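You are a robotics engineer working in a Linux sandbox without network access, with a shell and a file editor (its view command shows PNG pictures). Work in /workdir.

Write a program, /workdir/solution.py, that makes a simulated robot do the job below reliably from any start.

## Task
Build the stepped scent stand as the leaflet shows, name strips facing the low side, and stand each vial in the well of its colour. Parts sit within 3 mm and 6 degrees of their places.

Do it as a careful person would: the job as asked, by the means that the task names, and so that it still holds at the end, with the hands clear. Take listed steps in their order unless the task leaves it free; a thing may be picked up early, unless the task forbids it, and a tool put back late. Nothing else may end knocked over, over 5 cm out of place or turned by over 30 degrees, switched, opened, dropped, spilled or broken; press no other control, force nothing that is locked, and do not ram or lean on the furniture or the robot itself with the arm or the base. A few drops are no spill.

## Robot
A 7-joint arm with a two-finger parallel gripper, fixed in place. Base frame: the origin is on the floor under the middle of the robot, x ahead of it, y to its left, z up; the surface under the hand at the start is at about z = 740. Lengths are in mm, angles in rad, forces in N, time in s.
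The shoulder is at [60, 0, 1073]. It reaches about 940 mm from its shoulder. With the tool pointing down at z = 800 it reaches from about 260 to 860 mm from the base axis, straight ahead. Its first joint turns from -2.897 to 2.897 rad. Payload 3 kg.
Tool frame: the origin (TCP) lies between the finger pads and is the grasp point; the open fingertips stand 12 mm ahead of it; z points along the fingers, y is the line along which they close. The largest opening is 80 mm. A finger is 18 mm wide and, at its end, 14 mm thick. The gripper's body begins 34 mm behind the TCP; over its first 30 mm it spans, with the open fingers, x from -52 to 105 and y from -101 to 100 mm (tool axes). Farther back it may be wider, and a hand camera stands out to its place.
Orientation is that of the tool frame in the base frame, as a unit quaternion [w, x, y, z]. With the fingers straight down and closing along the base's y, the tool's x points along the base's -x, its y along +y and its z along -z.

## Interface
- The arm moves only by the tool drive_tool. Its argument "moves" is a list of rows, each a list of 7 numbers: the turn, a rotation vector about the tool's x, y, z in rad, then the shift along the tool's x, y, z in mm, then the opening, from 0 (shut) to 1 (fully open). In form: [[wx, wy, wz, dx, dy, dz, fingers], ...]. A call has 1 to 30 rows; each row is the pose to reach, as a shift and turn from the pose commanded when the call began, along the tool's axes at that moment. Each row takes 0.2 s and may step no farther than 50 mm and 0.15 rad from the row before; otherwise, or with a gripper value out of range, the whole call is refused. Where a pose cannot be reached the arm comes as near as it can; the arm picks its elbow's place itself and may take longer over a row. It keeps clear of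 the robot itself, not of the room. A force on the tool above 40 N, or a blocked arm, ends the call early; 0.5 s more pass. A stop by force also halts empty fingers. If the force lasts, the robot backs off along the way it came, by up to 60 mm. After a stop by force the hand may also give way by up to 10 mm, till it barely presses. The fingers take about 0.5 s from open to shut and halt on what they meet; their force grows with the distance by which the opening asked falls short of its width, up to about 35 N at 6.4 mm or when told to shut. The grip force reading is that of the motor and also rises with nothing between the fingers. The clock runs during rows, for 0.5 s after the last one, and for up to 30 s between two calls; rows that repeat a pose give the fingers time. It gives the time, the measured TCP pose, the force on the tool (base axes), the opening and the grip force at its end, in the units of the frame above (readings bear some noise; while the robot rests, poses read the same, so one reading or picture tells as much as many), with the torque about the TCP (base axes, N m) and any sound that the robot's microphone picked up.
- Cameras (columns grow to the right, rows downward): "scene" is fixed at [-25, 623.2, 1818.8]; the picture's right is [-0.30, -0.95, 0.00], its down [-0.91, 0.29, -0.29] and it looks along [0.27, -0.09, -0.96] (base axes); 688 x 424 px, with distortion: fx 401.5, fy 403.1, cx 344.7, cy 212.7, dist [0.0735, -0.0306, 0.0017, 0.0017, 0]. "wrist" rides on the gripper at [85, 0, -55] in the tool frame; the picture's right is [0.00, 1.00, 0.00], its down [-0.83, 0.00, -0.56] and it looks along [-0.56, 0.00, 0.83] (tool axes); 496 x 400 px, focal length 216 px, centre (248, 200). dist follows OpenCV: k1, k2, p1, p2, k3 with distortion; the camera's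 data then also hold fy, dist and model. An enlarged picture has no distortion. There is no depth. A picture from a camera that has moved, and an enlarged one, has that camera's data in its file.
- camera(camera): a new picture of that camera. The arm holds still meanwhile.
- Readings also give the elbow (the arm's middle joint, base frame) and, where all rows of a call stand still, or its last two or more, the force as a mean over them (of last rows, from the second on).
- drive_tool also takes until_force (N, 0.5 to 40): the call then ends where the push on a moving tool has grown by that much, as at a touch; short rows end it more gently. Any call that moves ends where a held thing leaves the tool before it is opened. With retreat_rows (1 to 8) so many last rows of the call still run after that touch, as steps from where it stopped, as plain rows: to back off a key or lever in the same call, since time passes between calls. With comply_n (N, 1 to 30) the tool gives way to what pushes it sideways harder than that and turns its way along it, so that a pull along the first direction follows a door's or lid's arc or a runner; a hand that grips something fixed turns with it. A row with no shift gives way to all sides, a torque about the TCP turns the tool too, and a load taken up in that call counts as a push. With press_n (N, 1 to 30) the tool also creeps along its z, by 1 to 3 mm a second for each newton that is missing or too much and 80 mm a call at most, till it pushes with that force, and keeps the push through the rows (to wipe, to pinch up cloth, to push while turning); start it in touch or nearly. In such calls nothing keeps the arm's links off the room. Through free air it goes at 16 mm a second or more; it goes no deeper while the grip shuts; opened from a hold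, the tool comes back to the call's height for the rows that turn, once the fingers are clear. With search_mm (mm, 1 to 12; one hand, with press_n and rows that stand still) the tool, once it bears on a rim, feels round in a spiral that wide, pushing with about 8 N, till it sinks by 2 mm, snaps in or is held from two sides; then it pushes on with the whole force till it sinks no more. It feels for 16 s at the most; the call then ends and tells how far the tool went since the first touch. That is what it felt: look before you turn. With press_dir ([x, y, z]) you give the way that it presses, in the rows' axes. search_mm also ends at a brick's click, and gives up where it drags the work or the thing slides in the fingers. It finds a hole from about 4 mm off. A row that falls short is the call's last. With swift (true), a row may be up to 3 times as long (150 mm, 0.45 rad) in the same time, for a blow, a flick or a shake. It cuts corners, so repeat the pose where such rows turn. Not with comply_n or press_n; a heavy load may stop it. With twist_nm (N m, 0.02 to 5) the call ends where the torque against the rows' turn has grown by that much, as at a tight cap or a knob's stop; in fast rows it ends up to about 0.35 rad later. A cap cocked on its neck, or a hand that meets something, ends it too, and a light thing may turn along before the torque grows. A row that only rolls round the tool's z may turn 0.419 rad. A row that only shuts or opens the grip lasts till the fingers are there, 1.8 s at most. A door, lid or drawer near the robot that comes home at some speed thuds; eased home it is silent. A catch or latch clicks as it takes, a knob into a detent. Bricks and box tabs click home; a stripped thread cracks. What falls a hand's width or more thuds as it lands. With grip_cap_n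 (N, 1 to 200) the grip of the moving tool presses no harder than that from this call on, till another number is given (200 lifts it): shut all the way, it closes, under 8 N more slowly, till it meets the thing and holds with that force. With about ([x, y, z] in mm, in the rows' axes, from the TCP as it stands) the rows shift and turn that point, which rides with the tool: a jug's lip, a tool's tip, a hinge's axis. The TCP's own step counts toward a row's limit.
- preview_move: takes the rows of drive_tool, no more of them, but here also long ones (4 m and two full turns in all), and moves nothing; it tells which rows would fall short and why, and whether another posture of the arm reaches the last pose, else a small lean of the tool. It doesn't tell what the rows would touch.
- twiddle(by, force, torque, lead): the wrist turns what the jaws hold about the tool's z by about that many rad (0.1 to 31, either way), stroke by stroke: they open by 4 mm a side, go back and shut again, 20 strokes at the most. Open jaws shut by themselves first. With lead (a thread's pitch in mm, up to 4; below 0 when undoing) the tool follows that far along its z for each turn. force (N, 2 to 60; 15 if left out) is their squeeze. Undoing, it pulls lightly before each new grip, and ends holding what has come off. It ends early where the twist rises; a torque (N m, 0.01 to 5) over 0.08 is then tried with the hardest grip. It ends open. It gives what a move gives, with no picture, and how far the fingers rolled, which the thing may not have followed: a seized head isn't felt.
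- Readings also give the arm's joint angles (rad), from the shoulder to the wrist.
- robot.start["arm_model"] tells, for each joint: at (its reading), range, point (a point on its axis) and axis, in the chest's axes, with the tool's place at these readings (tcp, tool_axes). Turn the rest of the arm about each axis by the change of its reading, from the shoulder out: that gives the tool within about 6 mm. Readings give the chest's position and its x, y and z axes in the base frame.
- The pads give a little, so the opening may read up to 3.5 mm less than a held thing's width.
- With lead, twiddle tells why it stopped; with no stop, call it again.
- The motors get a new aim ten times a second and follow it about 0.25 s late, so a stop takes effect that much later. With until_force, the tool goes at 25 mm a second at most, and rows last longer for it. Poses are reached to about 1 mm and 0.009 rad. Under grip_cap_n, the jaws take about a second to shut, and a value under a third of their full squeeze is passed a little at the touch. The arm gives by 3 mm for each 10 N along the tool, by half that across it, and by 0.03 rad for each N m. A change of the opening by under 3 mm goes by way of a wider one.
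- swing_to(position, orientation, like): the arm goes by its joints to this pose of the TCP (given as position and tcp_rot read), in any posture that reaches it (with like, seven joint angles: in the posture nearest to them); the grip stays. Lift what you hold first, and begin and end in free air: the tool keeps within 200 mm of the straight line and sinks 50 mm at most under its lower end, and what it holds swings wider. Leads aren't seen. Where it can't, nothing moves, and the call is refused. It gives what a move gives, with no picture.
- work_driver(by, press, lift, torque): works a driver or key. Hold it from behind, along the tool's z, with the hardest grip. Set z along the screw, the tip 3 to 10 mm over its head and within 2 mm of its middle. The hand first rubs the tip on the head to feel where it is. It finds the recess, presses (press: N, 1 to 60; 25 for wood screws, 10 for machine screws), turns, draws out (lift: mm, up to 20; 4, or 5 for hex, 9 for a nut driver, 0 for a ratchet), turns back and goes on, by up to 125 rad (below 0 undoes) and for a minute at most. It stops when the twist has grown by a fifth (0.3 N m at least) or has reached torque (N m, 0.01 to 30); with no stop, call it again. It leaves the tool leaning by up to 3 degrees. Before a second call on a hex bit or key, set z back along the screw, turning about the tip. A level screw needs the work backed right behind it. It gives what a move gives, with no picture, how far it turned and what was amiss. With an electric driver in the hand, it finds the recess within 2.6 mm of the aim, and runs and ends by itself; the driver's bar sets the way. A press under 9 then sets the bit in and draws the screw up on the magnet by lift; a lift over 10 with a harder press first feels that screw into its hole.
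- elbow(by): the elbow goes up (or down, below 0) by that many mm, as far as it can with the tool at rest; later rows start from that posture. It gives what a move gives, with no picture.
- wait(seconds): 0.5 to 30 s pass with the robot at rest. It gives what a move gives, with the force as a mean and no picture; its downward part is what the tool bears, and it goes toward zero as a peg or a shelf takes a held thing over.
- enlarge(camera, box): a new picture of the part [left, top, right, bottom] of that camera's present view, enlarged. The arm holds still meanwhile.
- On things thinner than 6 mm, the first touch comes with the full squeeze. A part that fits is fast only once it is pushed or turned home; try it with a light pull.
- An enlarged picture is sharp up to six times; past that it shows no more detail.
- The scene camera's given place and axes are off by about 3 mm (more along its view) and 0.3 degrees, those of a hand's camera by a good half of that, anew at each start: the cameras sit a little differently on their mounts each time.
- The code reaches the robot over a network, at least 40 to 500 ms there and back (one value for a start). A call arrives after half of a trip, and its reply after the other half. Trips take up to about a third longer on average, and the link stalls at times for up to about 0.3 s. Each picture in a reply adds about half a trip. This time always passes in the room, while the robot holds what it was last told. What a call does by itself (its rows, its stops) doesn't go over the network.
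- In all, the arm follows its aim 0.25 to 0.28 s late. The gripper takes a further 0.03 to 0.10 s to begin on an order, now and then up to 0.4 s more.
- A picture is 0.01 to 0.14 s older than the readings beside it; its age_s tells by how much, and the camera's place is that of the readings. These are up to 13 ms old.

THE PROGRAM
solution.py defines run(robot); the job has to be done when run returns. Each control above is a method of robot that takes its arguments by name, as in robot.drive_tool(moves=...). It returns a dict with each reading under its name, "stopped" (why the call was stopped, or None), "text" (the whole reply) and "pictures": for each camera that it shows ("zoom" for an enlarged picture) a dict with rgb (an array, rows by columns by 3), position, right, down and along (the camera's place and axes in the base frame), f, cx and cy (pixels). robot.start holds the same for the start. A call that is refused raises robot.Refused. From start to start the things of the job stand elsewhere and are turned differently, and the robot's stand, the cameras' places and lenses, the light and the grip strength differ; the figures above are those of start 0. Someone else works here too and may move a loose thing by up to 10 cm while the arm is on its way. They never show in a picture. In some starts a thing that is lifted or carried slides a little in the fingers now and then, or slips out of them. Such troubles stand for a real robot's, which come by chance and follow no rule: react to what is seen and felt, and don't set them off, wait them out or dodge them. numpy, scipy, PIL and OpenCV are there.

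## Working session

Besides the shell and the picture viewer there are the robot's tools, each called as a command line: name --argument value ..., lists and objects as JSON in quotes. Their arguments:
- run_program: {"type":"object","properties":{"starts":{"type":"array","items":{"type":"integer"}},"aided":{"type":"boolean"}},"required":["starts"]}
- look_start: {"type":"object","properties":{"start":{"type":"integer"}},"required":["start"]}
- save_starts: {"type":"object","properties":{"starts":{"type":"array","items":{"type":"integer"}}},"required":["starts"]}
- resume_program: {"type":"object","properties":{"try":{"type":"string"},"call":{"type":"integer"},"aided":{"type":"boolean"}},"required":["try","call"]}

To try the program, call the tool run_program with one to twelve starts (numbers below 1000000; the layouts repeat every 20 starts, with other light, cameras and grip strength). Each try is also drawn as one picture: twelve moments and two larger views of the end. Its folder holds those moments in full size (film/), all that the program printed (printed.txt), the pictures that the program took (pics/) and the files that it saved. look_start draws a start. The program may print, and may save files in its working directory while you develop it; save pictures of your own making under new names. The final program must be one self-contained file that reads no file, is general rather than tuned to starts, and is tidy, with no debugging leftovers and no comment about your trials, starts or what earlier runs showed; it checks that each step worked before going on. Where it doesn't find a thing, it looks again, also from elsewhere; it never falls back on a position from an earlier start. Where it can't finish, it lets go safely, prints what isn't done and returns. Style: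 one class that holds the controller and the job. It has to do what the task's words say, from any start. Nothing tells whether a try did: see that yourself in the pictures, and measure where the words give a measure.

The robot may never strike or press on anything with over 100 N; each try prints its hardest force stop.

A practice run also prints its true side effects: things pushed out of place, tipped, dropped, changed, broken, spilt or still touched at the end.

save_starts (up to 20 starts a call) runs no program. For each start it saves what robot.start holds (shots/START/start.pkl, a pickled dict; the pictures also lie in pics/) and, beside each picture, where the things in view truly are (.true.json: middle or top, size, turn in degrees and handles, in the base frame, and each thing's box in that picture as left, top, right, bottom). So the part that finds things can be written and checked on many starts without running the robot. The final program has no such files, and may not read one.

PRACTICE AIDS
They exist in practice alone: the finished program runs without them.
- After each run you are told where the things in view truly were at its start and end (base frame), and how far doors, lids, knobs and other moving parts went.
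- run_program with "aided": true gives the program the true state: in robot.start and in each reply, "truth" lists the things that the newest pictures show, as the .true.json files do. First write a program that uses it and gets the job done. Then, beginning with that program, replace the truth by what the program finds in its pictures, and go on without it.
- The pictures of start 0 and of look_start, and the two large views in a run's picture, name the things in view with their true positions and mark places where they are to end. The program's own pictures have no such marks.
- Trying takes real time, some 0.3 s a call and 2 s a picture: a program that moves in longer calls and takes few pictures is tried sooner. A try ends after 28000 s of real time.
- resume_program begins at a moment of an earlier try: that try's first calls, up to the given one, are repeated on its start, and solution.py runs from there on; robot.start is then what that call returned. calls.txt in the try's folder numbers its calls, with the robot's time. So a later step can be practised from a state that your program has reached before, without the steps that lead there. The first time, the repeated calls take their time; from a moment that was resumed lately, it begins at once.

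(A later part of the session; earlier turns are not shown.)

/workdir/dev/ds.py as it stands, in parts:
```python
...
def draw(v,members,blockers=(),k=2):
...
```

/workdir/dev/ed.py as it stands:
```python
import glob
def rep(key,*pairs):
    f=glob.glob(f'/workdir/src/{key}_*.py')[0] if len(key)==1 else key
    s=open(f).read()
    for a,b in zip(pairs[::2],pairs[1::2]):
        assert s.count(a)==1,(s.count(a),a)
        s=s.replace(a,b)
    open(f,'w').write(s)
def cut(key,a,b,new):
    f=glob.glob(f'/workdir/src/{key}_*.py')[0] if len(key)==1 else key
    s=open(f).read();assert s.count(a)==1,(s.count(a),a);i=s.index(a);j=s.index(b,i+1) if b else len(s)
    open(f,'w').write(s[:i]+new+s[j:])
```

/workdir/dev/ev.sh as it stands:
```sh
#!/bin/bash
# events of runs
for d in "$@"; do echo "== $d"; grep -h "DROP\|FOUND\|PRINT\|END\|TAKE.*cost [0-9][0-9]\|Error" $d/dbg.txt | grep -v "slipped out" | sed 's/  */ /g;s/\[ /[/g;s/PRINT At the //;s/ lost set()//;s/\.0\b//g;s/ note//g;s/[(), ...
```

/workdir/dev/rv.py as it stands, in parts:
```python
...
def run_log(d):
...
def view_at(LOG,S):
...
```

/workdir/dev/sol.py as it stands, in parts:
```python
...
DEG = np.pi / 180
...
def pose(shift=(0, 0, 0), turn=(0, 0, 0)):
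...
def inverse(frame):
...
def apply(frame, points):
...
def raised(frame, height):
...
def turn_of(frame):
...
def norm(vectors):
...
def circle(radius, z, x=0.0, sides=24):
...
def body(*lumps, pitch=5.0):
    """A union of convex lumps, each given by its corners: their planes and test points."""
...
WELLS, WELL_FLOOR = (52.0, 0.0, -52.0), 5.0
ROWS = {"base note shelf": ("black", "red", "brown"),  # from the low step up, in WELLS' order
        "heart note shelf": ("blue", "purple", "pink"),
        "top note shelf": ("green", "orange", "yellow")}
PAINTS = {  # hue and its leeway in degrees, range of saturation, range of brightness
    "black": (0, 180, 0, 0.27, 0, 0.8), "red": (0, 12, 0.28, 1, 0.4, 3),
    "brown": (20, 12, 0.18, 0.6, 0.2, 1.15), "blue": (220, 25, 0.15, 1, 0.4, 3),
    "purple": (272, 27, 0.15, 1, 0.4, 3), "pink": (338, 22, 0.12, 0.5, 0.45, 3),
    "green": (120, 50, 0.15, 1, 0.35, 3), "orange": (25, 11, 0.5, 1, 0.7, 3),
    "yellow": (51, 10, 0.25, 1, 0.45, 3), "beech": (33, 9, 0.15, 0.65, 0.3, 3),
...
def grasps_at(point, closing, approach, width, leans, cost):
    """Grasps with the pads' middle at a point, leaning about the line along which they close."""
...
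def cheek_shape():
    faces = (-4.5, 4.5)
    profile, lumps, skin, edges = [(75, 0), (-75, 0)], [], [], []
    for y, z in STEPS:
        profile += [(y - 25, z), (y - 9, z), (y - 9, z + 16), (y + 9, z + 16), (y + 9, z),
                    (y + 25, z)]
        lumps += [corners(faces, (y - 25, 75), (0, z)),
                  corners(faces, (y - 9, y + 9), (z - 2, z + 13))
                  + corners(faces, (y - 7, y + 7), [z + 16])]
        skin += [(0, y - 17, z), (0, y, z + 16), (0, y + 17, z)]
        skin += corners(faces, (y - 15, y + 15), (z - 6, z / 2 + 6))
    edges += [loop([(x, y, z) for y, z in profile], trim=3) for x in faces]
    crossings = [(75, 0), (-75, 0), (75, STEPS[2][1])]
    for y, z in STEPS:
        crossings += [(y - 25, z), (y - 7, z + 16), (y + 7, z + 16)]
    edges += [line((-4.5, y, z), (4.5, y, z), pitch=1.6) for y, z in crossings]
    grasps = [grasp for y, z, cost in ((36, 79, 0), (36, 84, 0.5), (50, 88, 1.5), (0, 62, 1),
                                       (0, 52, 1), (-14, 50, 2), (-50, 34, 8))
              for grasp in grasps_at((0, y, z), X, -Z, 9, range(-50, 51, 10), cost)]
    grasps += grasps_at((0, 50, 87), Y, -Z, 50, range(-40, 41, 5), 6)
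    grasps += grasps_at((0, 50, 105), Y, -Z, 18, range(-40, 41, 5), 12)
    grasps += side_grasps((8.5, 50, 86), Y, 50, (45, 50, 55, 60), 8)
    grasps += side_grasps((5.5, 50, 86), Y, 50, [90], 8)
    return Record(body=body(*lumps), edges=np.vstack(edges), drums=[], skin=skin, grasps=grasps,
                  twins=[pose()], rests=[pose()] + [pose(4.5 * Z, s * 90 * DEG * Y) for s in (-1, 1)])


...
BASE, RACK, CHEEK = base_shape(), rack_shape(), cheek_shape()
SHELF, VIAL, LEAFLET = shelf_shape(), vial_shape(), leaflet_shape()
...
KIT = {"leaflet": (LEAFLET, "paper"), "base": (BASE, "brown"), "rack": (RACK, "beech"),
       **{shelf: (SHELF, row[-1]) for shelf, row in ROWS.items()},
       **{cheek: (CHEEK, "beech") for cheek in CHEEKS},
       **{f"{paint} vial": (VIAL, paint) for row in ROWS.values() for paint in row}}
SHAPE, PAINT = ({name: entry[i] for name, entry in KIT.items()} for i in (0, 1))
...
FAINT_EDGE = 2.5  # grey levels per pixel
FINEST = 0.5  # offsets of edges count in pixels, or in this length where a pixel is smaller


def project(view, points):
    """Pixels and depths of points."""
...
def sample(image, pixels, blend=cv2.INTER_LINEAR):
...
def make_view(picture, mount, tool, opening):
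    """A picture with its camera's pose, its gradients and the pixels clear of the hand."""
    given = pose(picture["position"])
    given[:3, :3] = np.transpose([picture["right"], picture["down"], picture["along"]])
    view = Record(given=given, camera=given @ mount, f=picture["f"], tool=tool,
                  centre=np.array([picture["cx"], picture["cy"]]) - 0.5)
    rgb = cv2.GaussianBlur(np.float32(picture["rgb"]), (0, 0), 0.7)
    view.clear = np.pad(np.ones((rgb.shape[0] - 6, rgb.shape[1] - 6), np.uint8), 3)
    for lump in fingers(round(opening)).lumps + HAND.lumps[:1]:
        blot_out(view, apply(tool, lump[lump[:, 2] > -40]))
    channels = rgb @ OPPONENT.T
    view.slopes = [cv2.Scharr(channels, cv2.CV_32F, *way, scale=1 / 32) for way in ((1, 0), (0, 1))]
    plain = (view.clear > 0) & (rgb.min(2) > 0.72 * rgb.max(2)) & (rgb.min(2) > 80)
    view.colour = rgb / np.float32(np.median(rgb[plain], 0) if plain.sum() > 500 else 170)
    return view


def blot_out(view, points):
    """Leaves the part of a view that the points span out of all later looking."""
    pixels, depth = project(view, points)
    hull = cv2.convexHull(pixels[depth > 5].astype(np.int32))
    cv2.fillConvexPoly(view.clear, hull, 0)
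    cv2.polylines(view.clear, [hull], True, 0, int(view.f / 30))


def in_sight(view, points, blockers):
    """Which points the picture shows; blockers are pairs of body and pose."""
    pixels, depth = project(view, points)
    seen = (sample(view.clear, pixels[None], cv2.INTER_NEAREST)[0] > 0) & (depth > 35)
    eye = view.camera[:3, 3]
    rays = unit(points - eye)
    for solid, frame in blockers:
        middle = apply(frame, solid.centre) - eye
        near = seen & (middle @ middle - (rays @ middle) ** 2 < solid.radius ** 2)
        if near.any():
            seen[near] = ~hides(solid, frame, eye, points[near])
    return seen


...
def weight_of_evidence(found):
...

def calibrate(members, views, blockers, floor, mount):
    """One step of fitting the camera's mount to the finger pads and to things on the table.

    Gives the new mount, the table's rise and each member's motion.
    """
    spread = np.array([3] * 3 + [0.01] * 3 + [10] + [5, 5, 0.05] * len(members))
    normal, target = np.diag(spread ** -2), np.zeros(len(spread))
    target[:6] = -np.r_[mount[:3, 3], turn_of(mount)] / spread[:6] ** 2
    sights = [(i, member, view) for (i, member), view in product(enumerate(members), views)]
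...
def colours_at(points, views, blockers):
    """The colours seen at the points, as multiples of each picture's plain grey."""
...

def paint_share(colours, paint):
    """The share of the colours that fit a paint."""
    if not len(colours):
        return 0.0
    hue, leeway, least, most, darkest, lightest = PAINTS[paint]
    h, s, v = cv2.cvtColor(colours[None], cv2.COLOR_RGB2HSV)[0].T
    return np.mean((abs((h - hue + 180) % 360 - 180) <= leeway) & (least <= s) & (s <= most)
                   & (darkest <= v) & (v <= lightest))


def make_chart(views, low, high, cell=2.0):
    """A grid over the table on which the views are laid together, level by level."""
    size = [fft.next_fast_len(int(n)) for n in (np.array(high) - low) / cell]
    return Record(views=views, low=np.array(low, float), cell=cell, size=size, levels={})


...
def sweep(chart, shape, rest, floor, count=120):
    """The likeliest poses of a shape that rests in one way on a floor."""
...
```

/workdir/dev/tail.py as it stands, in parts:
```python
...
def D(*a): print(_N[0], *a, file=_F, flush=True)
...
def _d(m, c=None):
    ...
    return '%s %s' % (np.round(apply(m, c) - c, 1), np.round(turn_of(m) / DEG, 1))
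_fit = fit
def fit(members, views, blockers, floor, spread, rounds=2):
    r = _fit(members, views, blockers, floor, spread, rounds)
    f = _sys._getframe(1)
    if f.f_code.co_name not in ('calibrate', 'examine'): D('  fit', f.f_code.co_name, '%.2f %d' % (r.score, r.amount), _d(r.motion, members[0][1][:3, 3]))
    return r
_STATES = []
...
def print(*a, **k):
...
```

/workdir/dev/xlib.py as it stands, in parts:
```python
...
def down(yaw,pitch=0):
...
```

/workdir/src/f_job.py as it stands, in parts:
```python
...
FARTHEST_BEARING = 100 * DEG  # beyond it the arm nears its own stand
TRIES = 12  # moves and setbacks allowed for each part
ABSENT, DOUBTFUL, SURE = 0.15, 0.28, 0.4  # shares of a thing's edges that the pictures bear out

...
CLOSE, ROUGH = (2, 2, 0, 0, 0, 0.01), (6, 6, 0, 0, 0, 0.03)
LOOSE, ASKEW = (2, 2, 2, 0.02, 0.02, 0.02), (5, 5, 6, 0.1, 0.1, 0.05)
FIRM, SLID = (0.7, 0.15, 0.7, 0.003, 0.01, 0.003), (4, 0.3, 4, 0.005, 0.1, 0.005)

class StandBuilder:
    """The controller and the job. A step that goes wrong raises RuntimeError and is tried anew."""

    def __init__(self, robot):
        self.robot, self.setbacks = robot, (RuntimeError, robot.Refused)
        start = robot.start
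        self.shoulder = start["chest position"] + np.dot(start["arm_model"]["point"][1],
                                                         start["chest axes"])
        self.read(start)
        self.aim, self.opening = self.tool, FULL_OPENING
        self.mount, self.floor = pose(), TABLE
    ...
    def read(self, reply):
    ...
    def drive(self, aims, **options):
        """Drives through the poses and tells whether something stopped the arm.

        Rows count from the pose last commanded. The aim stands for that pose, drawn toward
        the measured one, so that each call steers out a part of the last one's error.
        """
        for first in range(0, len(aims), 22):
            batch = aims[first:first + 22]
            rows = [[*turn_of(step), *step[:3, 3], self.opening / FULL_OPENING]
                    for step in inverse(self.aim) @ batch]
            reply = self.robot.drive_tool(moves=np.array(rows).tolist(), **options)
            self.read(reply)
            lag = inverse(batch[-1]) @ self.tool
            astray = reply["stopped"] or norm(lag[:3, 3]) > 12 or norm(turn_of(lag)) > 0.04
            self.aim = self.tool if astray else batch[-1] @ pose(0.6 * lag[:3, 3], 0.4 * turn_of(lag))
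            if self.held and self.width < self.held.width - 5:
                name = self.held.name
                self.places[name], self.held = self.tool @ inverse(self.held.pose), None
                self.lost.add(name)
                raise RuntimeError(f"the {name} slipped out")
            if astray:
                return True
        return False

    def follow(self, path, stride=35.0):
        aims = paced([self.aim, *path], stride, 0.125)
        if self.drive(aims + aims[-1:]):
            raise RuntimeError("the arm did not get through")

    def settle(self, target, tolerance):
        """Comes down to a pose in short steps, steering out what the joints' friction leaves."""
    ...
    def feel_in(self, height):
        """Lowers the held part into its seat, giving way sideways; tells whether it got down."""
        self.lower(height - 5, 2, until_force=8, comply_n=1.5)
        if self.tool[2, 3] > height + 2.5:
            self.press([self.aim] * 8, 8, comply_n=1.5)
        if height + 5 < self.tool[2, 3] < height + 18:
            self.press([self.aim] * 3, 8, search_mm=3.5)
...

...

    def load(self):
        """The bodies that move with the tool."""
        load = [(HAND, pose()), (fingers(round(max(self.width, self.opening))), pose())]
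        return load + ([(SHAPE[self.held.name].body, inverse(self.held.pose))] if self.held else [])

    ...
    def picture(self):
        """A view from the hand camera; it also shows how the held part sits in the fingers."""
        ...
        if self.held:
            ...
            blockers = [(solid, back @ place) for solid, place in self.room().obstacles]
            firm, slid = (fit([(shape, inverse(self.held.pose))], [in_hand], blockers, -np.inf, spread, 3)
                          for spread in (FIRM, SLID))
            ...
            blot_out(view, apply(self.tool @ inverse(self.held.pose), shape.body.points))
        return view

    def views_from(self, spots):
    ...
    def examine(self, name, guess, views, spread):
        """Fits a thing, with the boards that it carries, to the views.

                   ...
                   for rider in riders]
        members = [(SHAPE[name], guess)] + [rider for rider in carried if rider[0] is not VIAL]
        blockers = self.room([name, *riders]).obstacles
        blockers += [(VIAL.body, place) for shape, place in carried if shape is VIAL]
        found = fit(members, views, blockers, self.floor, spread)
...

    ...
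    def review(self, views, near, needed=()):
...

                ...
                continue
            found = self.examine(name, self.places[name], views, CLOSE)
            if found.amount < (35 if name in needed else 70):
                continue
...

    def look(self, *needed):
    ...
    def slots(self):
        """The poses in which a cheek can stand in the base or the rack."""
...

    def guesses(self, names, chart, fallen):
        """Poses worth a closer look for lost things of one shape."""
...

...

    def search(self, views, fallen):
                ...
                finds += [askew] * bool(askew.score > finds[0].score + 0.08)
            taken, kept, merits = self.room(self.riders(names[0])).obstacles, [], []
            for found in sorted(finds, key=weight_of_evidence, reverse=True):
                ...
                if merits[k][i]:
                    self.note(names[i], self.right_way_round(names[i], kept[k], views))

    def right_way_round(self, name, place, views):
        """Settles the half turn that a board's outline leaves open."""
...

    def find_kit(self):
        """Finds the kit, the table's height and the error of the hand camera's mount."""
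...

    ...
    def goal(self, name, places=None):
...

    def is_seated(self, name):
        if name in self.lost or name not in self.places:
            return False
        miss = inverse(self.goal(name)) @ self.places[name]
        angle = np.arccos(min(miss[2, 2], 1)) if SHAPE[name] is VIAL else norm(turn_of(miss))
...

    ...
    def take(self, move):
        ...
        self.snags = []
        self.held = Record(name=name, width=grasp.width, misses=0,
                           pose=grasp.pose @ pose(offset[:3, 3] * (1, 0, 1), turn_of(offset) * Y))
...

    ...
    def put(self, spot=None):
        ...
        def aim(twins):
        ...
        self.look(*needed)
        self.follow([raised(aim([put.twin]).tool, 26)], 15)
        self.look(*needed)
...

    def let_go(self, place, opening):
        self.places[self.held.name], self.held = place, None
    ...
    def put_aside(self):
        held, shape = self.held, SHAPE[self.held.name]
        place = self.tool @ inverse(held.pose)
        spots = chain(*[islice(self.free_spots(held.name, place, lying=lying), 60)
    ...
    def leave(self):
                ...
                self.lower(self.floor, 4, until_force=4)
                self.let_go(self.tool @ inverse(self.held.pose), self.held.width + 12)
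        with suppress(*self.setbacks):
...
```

```bash
cd /workdir/dev && export OMP_NUM_THREADS=1 && cat > /tmp/e2.py <<'E'
from ed import *
rep('b','''    grasps += grasps_at((0, 50, 87), Y''','''    for grasp in grasps:
        grasp.cost += 3 * (grasp.pose[1, 0] > 0)  # from there the camera does not see the steps
    grasps += grasps_at((0, 50, 87), Y''')
cut('d','def blot_out(view','def in_sight','''def cover(layer, view, points):
    """Clears the part of a layer of a view that the points span."""
    pixels, depth = project(view, points)
    if (depth > 5).any():
        hull = cv2.convexHull(pixels[depth > 5].astype(np.int32))
        cv2.fillConvexPoly(layer, hull, 0)
        cv2.polylines(layer, [hull], True, 0, int(view.f / 30))


''')
rep('d','blot_out(view, apply(tool','cover(view.clear, view, apply(tool')
cut('d','def paint_share(','def make_chart','''def is_paint(image, paint):
    hue, leeway, least, most, darkest, lightest = PAINTS[paint]
    h, s, v = cv2.split(cv2.cvtColor(image, cv2.COLOR_RGB2HSV))
    return ((abs((h - hue + 180) % 360 - 180) <= leeway) & (least <= s) & (s <= most)
            & (darkest <= v) & (v <= lightest))


def paint_share(colours, paint):
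    return is_paint(colours[None], paint).mean() if len(colours) else 0.0


def stray_paint(view, paint, things):
    """Per pixel, 1 for paint that the things (body, pose, paint) do not account for.

    It is -1 where neither the paint nor any of the things is, and else 0.
    """
    painted, bare = is_paint(view.colour, paint) * view.clear, view.clear.copy()
    for solid, frame, own in things:
        for lump in solid.lumps:
            cover(bare, view, apply(frame, lump))
            if own == paint or {own, paint} <= {"brown", "beech", "orange"}:
                cover(painted, view, apply(frame, lump))
    painted = cv2.morphologyEx(painted, cv2.MORPH_OPEN, np.ones((3, 3)))
    painted = cv2.morphologyEx(painted, cv2.MORPH_CLOSE, np.ones((13, 13)))
    return cv2.GaussianBlur(np.where(painted, 1, -np.float32(bare)), (0, 0), 2)


def tumble(shape, views, layers, low, high, count=30):
    """Poses, turned anyhow between two corners, that lay a shape on the views' stray paint."""
    def cover_of(points):
        return sum(sample(layer, project(view, points)[0]) for view, layer in zip(views, layers)).mean(1)

    def scored(frames):
        return cover_of(probes @ frames[:, :3, :3].transpose(0, 2, 1) + frames[:, None, :3, 3])

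    def jolts(number, shift, turn):
        frames = np.tile(pose(), (number, 1, 1))
        frames[:, :3, :3] = Rotation.from_rotvec(chance.normal(0, turn, (number, 3))).as_matrix()
        frames[:, :3, 3] = chance.normal(0, shift, (number, 3))
        return frames

    chance, solid = np.random.default_rng(0), shape.body
    probes = 0.9 * (chance.permutation(solid.points)[:50] - solid.centre)
    seeds = chance.uniform(low, high, (8, 30000, 1, 3))
    seeds = seeds.reshape(-1, 3)[np.argsort(np.concatenate([cover_of(s) for s in seeds]))[-100:]]
    frames = jolts(6000, solid.radius / 4, 3)
    frames[:, :3, 3] += np.tile(seeds, (60, 1))
    frames = frames[np.argsort(scored(frames))[-2 * count:]]
    for shift in (12, 12, 8, 8, 6, 4, 3, 2):
        trials = frames[:, None] @ np.concatenate([[pose()], jolts(50, shift, shift / 40)])
        best = scored(trials.reshape(-1, 4, 4)).reshape(len(frames), -1).argmax(1)
        frames = trials[np.arange(len(frames)), best]
    return list(frames[np.argsort(-scored(frames))[:count]] @ pose(-solid.centre))


''')
rep('d','def calibrate(members','''def fit_in_hand(shape, frame, view, blockers, down):
    """The motion of a part between the fingers, from a view given in the tool's frame."""
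    def refit(start, *spreads):
        for spread in spreads:
            found = fit([(shape, start @ frame)], [view], blockers, -np.inf, spread, 3)
            start = found.motion = found.motion @ start
        return found

    firm = refit(pose(), FIRM)
    slid = max((refit(pose(drop * down * (1, 0, 1), swing * DEG * Y), SLID, FIRM)
                for drop, swing in product((0, 7, 14, 21), (0, -5, 5, -12, 12))), key=weight_of_evidence)
    found = slid if weight_of_evidence(slid) > 1.07 * weight_of_evidence(firm) else firm
    return found.motion if found.amount > 45 and found.score > DOUBTFUL else pose()


def calibrate(members''')
s=open('/workdir/src/f_job.py').read();i=s.index('ABSENT, DOUBTFUL');j=s.index('\n\nclass StandBuilder');blk=s[i:j]
rep('f',blk,'');rep('d','where a pixel is smaller\n','where a pixel is smaller\n'+blk)
cut('f','            firm, slid = (fit','        return view\n','''            slide = fit_in_hand(shape, inverse(self.held.pose), in_hand, blockers, -self.tool[2, :3])
            self.held.pose = self.held.pose @ inverse(slide)
            cover(view.clear, view, apply(self.held_place(), shape.body.points))
''')
rep('f','''    def load(self):''','''    def held_place(self):
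        return self.tool @ inverse(self.held.pose)

    def load(self):''',
'''        """The bodies that move with the tool."""''','''        """The bodies that move with the tool; the held part also as far down as it may slide."""''',
'''        return load + ([(SHAPE[self.held.name].body, inverse(self.held.pose))] if self.held else [])''',
'''        return load + [(SHAPE[self.held.name].body, inverse(self.tool) @ raised(self.held_place(), -sag))
                       for sag in (0, SAG) if self.held]''',
'self.held = self.tool @ inverse(self.held.pose), None','self.held = self.held_place(), None',
'place = self.tool @ inverse(held.pose)','place = self.held_place()',
'self.let_go(self.tool @ inverse(self.held.pose),','self.let_go(self.held_place(),',
'TRIES = 12','SAG = 16.0\nTRIES = 12',
'def follow(self, path, stride=35.0):','def follow(self, path, stride=35.0, **touch):','self.drive(aims + aims[-1:]):','self.drive(aims + aims[-1:], **touch):',
'with the boards that it carries','with the shelves that it carries','if rider[0] is not VIAL]','if rider[0] is SHELF]',
'[(VIAL.body, place) for shape, place in carried if shape is VIAL]','[(shape.body, place) for shape, place in carried if shape is not SHELF]',
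'''            found = self.examine(name, self.places[name], views, CLOSE)
            if found.amount''','''            level = any(norm((rest - self.places[name])[2, :3]) < 1e-3 for rest in SHAPE[name].rests)
            found = self.examine(name, self.places[name], views, CLOSE if level else LOOSE)
            if found.amount''')
cut('f','    def guesses(self','            taken, kept, merits','''    def level_finds(self, names, chart, fallen):
        """Fits of lost things of one shape that rest level on the table, in a slot or a seat."""
        def likely(guess):
            if shape is LEAFLET and (guess[:3, 1] @ (guess[:3, 3] - self.shoulder) < 0
                                     or norm((guess - self.places.get("base", guess))[:3, 3]) > 600):
                return False
            return self.painted(names, guess, chart.views).max() > 0.25

        shape, rests = SHAPE[names[0]], [pose()]
        guesses = [self.places[name] for name in names if name in self.places]
        if shape is CHEEK:
            guesses, rests = self.slots(), []
        if fallen and names[0] in self.seats:
            guesses, rests = guesses + [self.goal(name) for name in names], shape.rests
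        for rest in rests:
            guesses += islice(filter(likely, sweep(chart, shape, rest, self.floor)), 2 * len(names) + 5)
        return [self.examine(names[0], guess, chart.views, ROUGH) for guess in guesses]

    def askew_finds(self, name, views, guesses):
        """Fits of a part that has come to lie on or against other things."""
        things = [(SHAPE[other].body, place, PAINT[other]) for other, place in self.places.items()
                  if other not in self.lost]
        layers = [stray_paint(view, PAINT[name], things) for view in views]
        last = np.array([*self.places[name][:2, 3], self.floor])
        guesses = guesses + tumble(SHAPE[name], views, layers, last - (220, 220, 0), last + (220, 220, 170))
        for count in (len(guesses), 12, 4):
            finds = sorted((self.examine(name, guess, views, ASKEW) for guess in guesses[:count]),
                           key=weight_of_evidence, reverse=True)
            guesses = [found.pose for found in finds]
        for found in finds:
            found.score -= 0.08  # a fit with more freedom has to be clearly better
        return [found for found in finds
                if apply(found.pose, SHAPE[name].body.points)[:, 2].min() > self.floor - 5]

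    def search(self, views, fallen):
        """Looks for the lost things in the views: upright on the table, or fallen anyhow."""
        eyes = np.array([view.camera[:2, 3] for view in views])
        chart = make_chart(views, eyes.min(0) - 250, eyes.max(0) + 400)
        for shape in (BASE, RACK, SHELF, CHEEK, LEAFLET, VIAL):
            names = [name for name in KIT if name in self.lost and SHAPE[name] is shape]
            if not names:
                continue
            finds = sorted(self.level_finds(names, chart, fallen), key=weight_of_evidence, reverse=True)
            for name in names:
                if fallen and name in self.seats and name in self.places:
                    finds += self.askew_finds(name, views, [found.pose for found in finds[:4]])
''')
cut('f','    def right_way_round','    def find_kit','''    def right_way_round(self, name, place, views, fallen):
        """Settles the half turns that a board's outline leaves open."""
        def wells_seen(place):
            return sum(paint_share(colours_at(apply(place, circle(15.8, 16, x)), views,
                                              [(SHELF.body, place)]), paint)
                       for x, paint in zip(WELLS, ROWS[name][:2]))

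        options = [place, place @ pose(turn=np.pi * Z)]
        if name in ("base", "rack"):
            return max(options, key=lambda option: option[:3, 0] @ self.places.get(name, place)[:3, 0])
        if name not in ROWS:
            return place
        options += [option @ pose(16 * Z, np.pi * X) for option in options if fallen]
        return max(options, key=lambda option: wells_seen(option) - 0.15 * option[2, 2])

''')
rep('f','kept[k], views))','kept[k], views, fallen))',
'width=grasp.width, misses=0,','width=grasp.width, misses=0, bias=np.zeros(3),',
'''        if self.tool[2, 3] > height + 2.5:
            self.press''','''        if self.tool[2, 3] > height + 1.5:
            self.press''')
cut('f','        self.follow([raised(aim([put.twin]).tool, 26)], 15)','    def let_go','''        self.follow([raised(aim([put.twin]).tool, 26)], 15, until_force=6)
        self.look(*needed)
        put = aim([put.twin])
        self.settle(pose(self.held.bias) @ raised(put.tool, 19 if shape is SHELF else 14.5), 0.6)
        above = self.tool
        if not (self.feel_in(put.tool[2, 3]) and self.lies_home(put.goal)):
            pushed = (self.tool - above)[:3, 3] * (1, 1, 0)
            self.held.bias = 0.7 * self.held.bias + pushed / max(norm(pushed) / 1.2, 1)
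            raise RuntimeError(f"the {name} does not go in")
        self.let_go(put.goal, put.opening)
        found = self.examine(name, put.goal, [self.picture()], LOOSE if needed else ROUGH)
        if found.amount > 35:
            if found.score < DOUBTFUL or needed and not self.is_seated(name, found.pose):
                self.lost.add(name)
                raise RuntimeError(f"the {name} is not seen as it was set down")
            if not needed:
                self.places[name] = found.pose

    def lies_home(self, goal):
        """Whether both ends of the held board are down."""
        shape = SHAPE[self.held.name]
        if shape is VIAL:
            return True
        self.picture()
        return np.ptp(shape.body.points @ (self.held_place() - goal)[2, :3]) < 6.5

''')
rep('f','''    def is_seated(self, name):''','''    def is_seated(self, name, place=None):''','miss = inverse(self.goal(name)) @ self.places[name]','miss = inverse(self.goal(name)) @ (self.places[name] if place is None else place)')
rep('/workdir/dev/tail.py','''_fit = fit
def fit(members, views, blockers, floor, spread, rounds=2):
    r = _fit(members, views, blockers, floor, spread, rounds)
    f = _sys._getframe(1)
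    if f.f_code.co_name not in ('calibrate', 'examine'): D('  fit', f.f_code.co_name, '%.2f %d' % (r.score, r.amount), _d(r.motion, members[0][1][:3, 3]))
    return r''','''_fih = fit_in_hand
def fit_in_hand(shape, frame, view, blockers, down):
    m = _fih(shape, frame, view, blockers, down); r = fit([(shape, m @ frame)], [view], blockers, -np.inf, FIRM)
    D('  fit <hand>' if norm(m[:3, 3]) < 2.5 and norm(turn_of(m)) < .04 else 'SLID', '%.2f %d' % (r.score, r.amount), _d(m))
    return m''')
rep('/workdir/dev/ev.sh','DROP\\|','SLID\\|DROP\\|')
E
PYTHONPATH=. python3 /tmp/e2.py && cd .. && python3 dev/build.py && cat > dev/t14.py <<'E'
# replay a search for lost things: t14.py RUN:last_picture[:count] ...
from rv import *
I=[]
for a in sys.argv[1:]:
    d,n,*c=a.split(':');LOG,ST=run_log('runs/'+d);ns=[m for m in sorted(ST) if m<=int(n)][-int(c[0] if c else 3):]
    S=ST[ns[-1]];B=StandBuilder(Record(start=LOG[0][2],Refused=KeyError));V=[view_at(LOG,ST[m]) for m in ns]
    B.places,B.lost,B.done,B.floor=dict(S.places),set(S.lost),set(S.done),S.floor;t=time.time();B.search(V,True);t=time.time()-t
    print(a,[(k,B.places[k][:3,3].round().tolist(),B.places[k][2,:3].round(2).tolist(),round(float(B.examine(k,B.places[k],V,CLOSE).score),2)) for k in S.lost-B.lost],B.lost or '','%.0fs'%t)
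    I.append(cv2.resize(draw(V[-2],[(SHAPE[k],B.places[k]) for k in S.lost-B.lost],k=1),None,fx=1,fy=1))
while len(I)%4 and len(I)>4:I.append(I[0]*0)
cv2.imwrite('/workdir/view/a.png',np.vstack([np.hstack(I[i:i+4]) for i in range(0,len(I),4)]))
E
python3 dev/t14.py 017_start44:{140,154,163,252} 017_start45:{150,194} 017_start46:{144,212}
```

```text
017_start44:140 [] {'base note shelf'} 4s
017_start44:154 [('base note shelf', [192.0, 701.0, 771.0], [-0.13, -0.04, -0.99], 0.35)]  4s
017_start44:163 [('base note shelf', [211.0, 747.0, 751.0], [-0.1, 0.03, 0.99], 0.72)]  4s
017_start44:252 [] {'top note shelf'} 5s
017_start45:150 [('orange vial', [445.0, 341.0, 740.0], [0.0, -0.0, 1.0], 0.63)]  2s
017_start45:194 [('green vial', [621.0, 265.0, 751.0], [-1.0, -0.0, -0.0], 0.59)]  2s
017_start46:144 [('heart note shelf', [313.0, 657.0, 752.0], [-0.07, 0.17, 0.98], 0.68)]  5s
017_start46:212 [('top note shelf', [256.0, 566.0, 740.0], [-0.0, 0.0, 1.0], 0.71)]  4s
```

```bash
cd /workdir; ls; ls dev src; wc -l src/*.py; cat src/a_geometry.py src/b_parts.py
```

```text
dev
pics
runs
shots
solution.py
src
start0
view
dev:
a1.py
a2.py
a3.py
a4.py
a5.py
ba.py
build.py
chaos.py
col.pkl
ds.py
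ed.py
ev.sh
ins.py
layouts.pkl
layouts.py
mont.py
pc.py
pd2.py
plan_draw.py
puts.sh
pv.py
rv.py
rv2.py
seg.sh
sol.py
stats.py
survey.py
survey2.py
t1.py
t10.py
t11.py
t12.py
t13.py
t14.py
t2.py
t3.py
t4.py
t5.py
t6.py
t7.py
t8.py
t9.py
tail.py
x1.py
x2.py
x3.py
xlib.py

src:
a_geometry.py
b_parts.py
c_arm.py
d_vision.py
e_plan.py
f_job.py
  128 src/a_geometry.py
  175 src/b_parts.py
   94 src/c_arm.py
  341 src/d_vision.py
  129 src/e_plan.py
  690 src/f_job.py
 1557 total
"""Builds the stepped scent stand and stands each vial in the well of its colour.

Lengths are in mm and angles in rad. A pose is a 4 x 4 matrix. A part's frame has its
origin under the middle of its foot; in the stand's frame the low side is -y.
"""
from contextlib import suppress
from functools import lru_cache
from itertools import chain, islice, product
from types import SimpleNamespace as Record

import cv2
import numpy as np
from scipy import fft, ndimage
from scipy.optimize import linear_sum_assignment
from scipy.spatial import ConvexHull
from scipy.spatial.transform import Rotation

DEG = np.pi / 180
X, Y, Z = np.eye(3)


# ---------------------------------------------------------------- poses and solids

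def pose(shift=(0, 0, 0), turn=(0, 0, 0)):
    out = np.eye(4)
    out[:3, :3] = cv2.Rodrigues(np.array(turn, float))[0]
    out[:3, 3] = shift
    return out


def inverse(frame):
    out = np.eye(4)
    out[:3, :3] = frame[:3, :3].T
    out[:3, 3] = -frame[:3, 3] @ frame[:3, :3]
    return out


def apply(frame, points):
    return np.asarray(points) @ frame[:3, :3].T + frame[:3, 3]


def raised(frame, height):
    return pose(height * Z) @ frame


def turn_of(frame):
    return Rotation.from_matrix(frame[:3, :3]).as_rotvec()


def nudge(twist, centre):
    """The motion that turns by twist[3:] about centre and then shifts by twist[:3]."""
    return pose(centre + twist[:3], twist[3:]) @ pose(-centre)


def norm(vectors):
    return np.linalg.norm(vectors, axis=-1)


def unit(vectors):
    return vectors / (norm(vectors)[..., None] + 1e-12)


def wrap(angle, middle=0.0):
    return (angle - middle + np.pi) % (2 * np.pi) - np.pi + middle


def corners(xs, ys, zs):
    return list(product(xs, ys, zs))


def circle(radius, z, x=0.0, sides=24):
    angles = np.arange(sides) * 2 * np.pi / sides
    return [(x + radius * np.cos(a), radius * np.sin(a), z) for a in angles]


def body(*lumps, pitch=5.0):
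    """A union of convex lumps, each given by its corners: their planes and test points."""
    planes, first, points = [], [], []
    for lump in lumps:
        hull = ConvexHull(np.array(lump, float))
        faces, face_of = np.unique(hull.equations.round(5) + 0.0, axis=0, return_inverse=True)
        first.append(sum(map(len, planes)))
        planes.append(faces)
        points.append([hull.points.mean(0)])
        for i, k in product(range(len(hull.simplices)), range(3)):
            if face_of.flat[i] < face_of.flat[hull.neighbors[i, k]]:
                a, b = hull.points[np.delete(hull.simplices[i], k)]
                points.append(np.linspace(a, b, int(norm(b - a) / pitch) + 2))
    points = np.unique(np.vstack(points).round(2), axis=0)
    centre = (points.min(0) + points.max(0)) / 2
    return Record(planes=np.vstack(planes), first=first, points=points, centre=centre,
                  radius=norm(points - centre).max(), lumps=[np.array(c, float) for c in lumps])


def outside(solid, points):
    """How far points lie outside a body, at least; negative inside."""
    heights = solid.planes[:, :3] @ points.T + solid.planes[:, 3:]
    return np.min([lump.max(0) for lump in np.split(heights, solid.first[1:])], axis=0)


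def gap(a, pose_a, b, pose_b, enough):
    """The distance between two bodies, told only up to `enough`."""
    least = enough
    b_in_a = inverse(pose_a) @ pose_b
    if norm(apply(b_in_a, b.centre) - a.centre) > a.radius + b.radius + enough:
        return least
    for solid, other, frame in ((a, b, b_in_a), (b, a, inverse(b_in_a))):
        points = apply(frame, other.points)
        points = points[norm(points - solid.centre) < solid.radius + enough]
        if len(points):
            least = min(least, outside(solid, points).min())
    return least


def hides(solid, frame, eye, points):
    """Which points the body hides from the eye."""
    back = inverse(frame)
    normals, offsets = solid.planes[:, :3], solid.planes[:, 3:] + 0.5
    at_point = normals @ apply(back, points).T + offsets
    slope = normals @ apply(back, eye)[:, None] + offsets - at_point + 1e-9
    crossing = -at_point / slope
    hidden = np.zeros(len(points), bool)
    for enters, leaves in zip(np.split(np.where(slope < 0, crossing, 0), solid.first[1:]),
                              np.split(np.where(slope > 0, crossing, 1), solid.first[1:])):
        hidden |= enters.max(0).clip(0) < leaves.min(0).clip(None, 1)
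    return hidden


# ---------------------------------------------------------------- the kit

SLOT_X, SLOT_FLOOR = 92.0, 10.0
RACK_X, RACK_FLOOR = 32.0, 4.0
STEPS = ((-50.0, 26.0), (0.0, 60.0), (50.0, 94.0))  # middle and height, from the low side on
WELLS, WELL_FLOOR = (52.0, 0.0, -52.0), 5.0
ROWS = {"base note shelf": ("black", "red", "brown"),  # from the low step up, in WELLS' order
        "heart note shelf": ("blue", "purple", "pink"),
        "top note shelf": ("green", "orange", "yellow")}

PAINTS = {  # hue and its leeway in degrees, range of saturation, range of brightness
    "black": (0, 180, 0, 0.27, 0, 0.8), "red": (0, 12, 0.28, 1, 0.4, 3),
    "brown": (20, 12, 0.18, 0.6, 0.2, 1.15), "blue": (220, 25, 0.15, 1, 0.4, 3),
    "purple": (272, 27, 0.15, 1, 0.4, 3), "pink": (338, 22, 0.12, 0.5, 0.45, 3),
    "green": (120, 50, 0.15, 1, 0.35, 3), "orange": (25, 11, 0.5, 1, 0.7, 3),
    "yellow": (51, 10, 0.25, 1, 0.45, 3), "beech": (33, 9, 0.15, 0.65, 0.3, 3),
    "paper": (0, 180, 0, 0.16, 0.95, 3), "table": (0, 180, 0, 0.14, 0.65, 1.4)}


def line(a, b, trim=1.5, pitch=3.0):
    """Samples of an edge that a picture shows: rows of point and direction."""
    a, b = np.array(a, float), np.array(b, float)
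    way = unit(b - a)
    count = int((norm(b - a) - 2 * trim) / pitch) + 2
    return np.hstack([np.linspace(a + trim * way, b - trim * way, count), [way] * count])


def loop(points, **how):
    return np.vstack([line(a, b, **how) for a, b in zip(points, np.roll(points, 1, 0))])


def rectangle(x, half_x, half_y, z, **how):
    return loop([(x + i * half_x, k * half_y, z) for i, k in ((1, 1), (-1, 1), (-1, -1), (1, -1))],
                **how)


def ring(radius, z, x=0.0, sides=32):
    points = np.array(circle(radius, z, x, sides))
    return np.hstack([points, np.cross(Z, points - (x, 0, z)) / radius])


def grasps_at(point, closing, approach, width, leans, cost):
    """Grasps with the pads' middle at a point, leaning about the line along which they close."""
    grasps = []
    for side, lean in product((-1, 1), leans):
        square = pose(point)
        square[:3, :3] = np.transpose([np.cross(side * closing, approach), side * closing, approach])
        grasps.append(Record(pose=square @ pose(turn=lean * DEG * Y) @ pose(-3 * Z), width=width,
                             cost=cost))
    return grasps


def side_grasps(point, closing, width, leans, cost):
    """Grasps for a part that has fallen over: from the point's side of x = 0, and mirrored."""
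    return [grasp for side, lean in product((-1, 1), leans)
            for grasp in grasps_at(np.multiply(point, (side, 1, 1)), closing,
                                   apply(pose(turn=side * lean * DEG * Y), -Z), width, [0], cost)]


def slotted_board(half_x, half_y, top, slot_x, floor):
    ys, zs = (-half_y, half_y), (0, top)
    return body(corners((-half_x, half_x), ys, (0, floor)),
                corners((5 - slot_x, slot_x - 5), ys, zs),
                *[corners((s * (slot_x + 5), s * half_x), ys, zs) for s in (-1, 1)],
                *[corners((-half_x, half_x), (s * 75.5, s * half_y), zs) for s in (-1, 1)],
                pitch=10)


def base_shape():
    edges = [rectangle(0, 114.7, 89.7, 21.55, trim=9, pitch=4)]
    edges += [rectangle(x, 5.8, 76.6, 22, pitch=6) for x in (-SLOT_X, SLOT_X)]
    return Record(body=slotted_board(115, 90, 22, SLOT_X, SLOT_FLOOR), edges=np.vstack(edges),
                  drums=[], skin=corners((-106, -70, -25, 25, 70, 106), (-80, -30, 30, 80), [22]),
                  rests=[pose()])


def rack_shape():
    return Record(body=slotted_board(55, 85, 18, RACK_X, RACK_FLOOR),
                  edges=rectangle(0, 55, 85, 18, trim=6), drums=[],
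                  skin=corners((-47, -12, 12, 47), (-78, -40, 0, 40, 78), [18]), rests=[pose()])


def cheek_shape():
    faces = (-4.5, 4.5)
    profile, lumps, skin, edges = [(75, 0), (-75, 0)], [], [], []
    for y, z in STEPS:
        profile += [(y - 25, z), (y - 9, z), (y - 9, z + 16), (y + 9, z + 16), (y + 9, z),
                    (y + 25, z)]
        lumps += [corners(faces, (y - 25, 75), (0, z)),
                  corners(faces, (y - 9, y + 9), (z - 2, z + 13))
                  + corners(faces, (y - 7, y + 7), [z + 16])]
        skin += [(0, y - 17, z), (0, y, z + 16), (0, y + 17, z)]
        skin += corners(faces, (y - 15, y + 15), (z - 6, z / 2 + 6))
    edges += [loop([(x, y, z) for y, z in profile], trim=3) for x in faces]
    crossings = [(75, 0), (-75, 0), (75, STEPS[2][1])]
    for y, z in STEPS:
        crossings += [(y - 25, z), (y - 7, z + 16), (y + 7, z + 16)]
    edges += [line((-4.5, y, z), (4.5, y, z), pitch=1.6) for y, z in crossings]
    grasps = [grasp for y, z, cost in ((36, 79, 0), (36, 84, 0.5), (50, 88, 1.5), (0, 62, 1),
                                       (0, 52, 1), (-14, 50, 2), (-50, 34, 8))
              for grasp in grasps_at((0, y, z), X, -Z, 9, range(-50, 51, 10), cost)]
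    for grasp in grasps:
        grasp.cost += 3 * (grasp.pose[1, 0] > 0)  # from there the camera does not see the steps
    grasps += grasps_at((0, 50, 87), Y, -Z, 50, range(-40, 41, 5), 6)
    grasps += grasps_at((0, 50, 105), Y, -Z, 18, range(-40, 41, 5), 12)
    grasps += side_grasps((8.5, 50, 86), Y, 50, (45, 50, 55, 60), 8)
    grasps += side_grasps((5.5, 50, 86), Y, 50, [90], 8)
    return Record(body=body(*lumps), edges=np.vstack(edges), drums=[], skin=skin, grasps=grasps,
                  twins=[pose()], rests=[pose()] + [pose(4.5 * Z, s * 90 * DEG * Y) for s in (-1, 1)])


def shelf_shape():
    edges = [rectangle(0, 109.9, 21.9, z, trim=4, pitch=4) for z in (0.7, 15.6)]
    edges += [rectangle(x, 5.1, 9.6, z) for x in (-SLOT_X, SLOT_X) for z in (0, 16)]
    edges += [line((x, y, 0), (x, y, 16)) for x in (-109.5, 109.5) for y in (-21.5, 21.5)]
    edges += [ring(radius, 16, x) for x in WELLS for radius in (18.3, 20.55)]
    skin = corners((-103, -80, -26, 26, 80, 103), (-16, 16), (0, 16))
    skin += corners(range(-90, 91, 30), [22], [8])
    grasps = [grasp for x in range(-100, 101, 10) for lean in range(-50, 51, 10)
              for grasp in grasps_at((x, 0, 11 + min(abs(lean) / 20, 2)), Y, -Z, 44, [lean],
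                                     (x / 35) ** 2 + abs(x) / 40)]
    presses = [press for x, y in product((0, -35, 35), (-14, 14))
               for press in grasps_at((x, y, 29), X, -Z, 14, range(-40, 41, 5), abs(x) / 10)]
    return Record(body=body(corners((-110, 110), (-22, 22), (0, 16))), edges=np.vstack(edges),
                  drums=[], skin=skin, grasps=grasps, presses=presses, twins=[pose()],
                  rests=[pose(), pose(16 * Z, np.pi * X)]
                  + [pose(22 * Z, s * 90 * DEG * X) for s in (-1, 1)])


def vial_shape():
    glass, cap = 11.3, 10.6
    solid = body(circle(glass, 0, sides=12) + circle(glass, 42, sides=12),
                 circle(cap, 41, sides=12) + circle(cap, 64, sides=12), pitch=8)
    edges = [ring(10, 64.35), ring(cap, 45.2), ring(glass, 38), ring(glass, 11.8)]
    drums = [(cap, z) for z in range(48, 63, 2)] + [(glass, z) for z in range(9, 38, 2)]
    skin = circle(5, 64, sides=8) + circle(cap, 51, sides=12) + circle(cap, 58, sides=12)
    grasps = [grasp for z, cost in ((54, 0), (58, 1.5)) for lean in range(-50, 51, 5)
              for grasp in grasps_at((0, 0, z), Y, -Z, 21, [lean], cost)[:1]]
    grasps += side_grasps((2, 0, 54), Y, 21, (45, 50, 55, 60, 75, 90, 105, 120), 2)[:16]
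    return Record(body=solid, edges=np.vstack(edges), drums=drums, skin=skin, grasps=grasps,
                  twins=[pose(turn=spin * DEG * Z) for spin in range(0, 360, 15)],
                  rests=[pose(), pose(glass * Z, 90 * DEG * Y)])


def leaflet_shape():
    def printed(*spots):
        return [(x, up * np.sin(35 * DEG) - 96, up * np.cos(35 * DEG) + 8) for x, up in spots]
    sheet = printed((-210, 0), (210, 0), (210, 315), (-210, 315))
    plan = printed((58, 10.5), (145, 10.5), (145, 75), (58, 75))
    return Record(body=body(sheet + corners((-210, 210), (-96, 96), [0]), pitch=12),
                  edges=np.vstack([loop(sheet, pitch=12), loop(plan, trim=4)]), drums=[],
                  skin=printed(*product((-190, -165, -30, 30, 175), (20, 45, 70))), rests=[pose()])


BASE, RACK, CHEEK = base_shape(), rack_shape(), cheek_shape()
SHELF, VIAL, LEAFLET = shelf_shape(), vial_shape(), leaflet_shape()
CHEEKS = ("first cheek", "second cheek")
KIT = {"leaflet": (LEAFLET, "paper"), "base": (BASE, "brown"), "rack": (RACK, "beech"),
       **{shelf: (SHELF, row[-1]) for shelf, row in ROWS.items()},
       **{cheek: (CHEEK, "beech") for cheek in CHEEKS},
       **{f"{paint} vial": (VIAL, paint) for row in ROWS.values() for paint in row}}
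SHAPE, PAINT = ({name: entry[i] for name, entry in KIT.items()} for i in (0, 1))


def seating(cheeks, slots):
    """What carries each part and where it sits on that, in the leaflet's order."""
    seats = {cheek: ("base", pose((x, 0, SLOT_FLOOR))) for cheek, x in zip(cheeks, slots)}
    for shelf, (y, z) in zip(ROWS, STEPS):
        seats[shelf] = "base", pose((0, y, SLOT_FLOOR + z))
    for shelf in reversed(ROWS):
        for paint, x in zip(ROWS[shelf], WELLS):
            seats[f"{paint} vial"] = shelf, pose((x, 0, WELL_FLOOR))
    return seats
```

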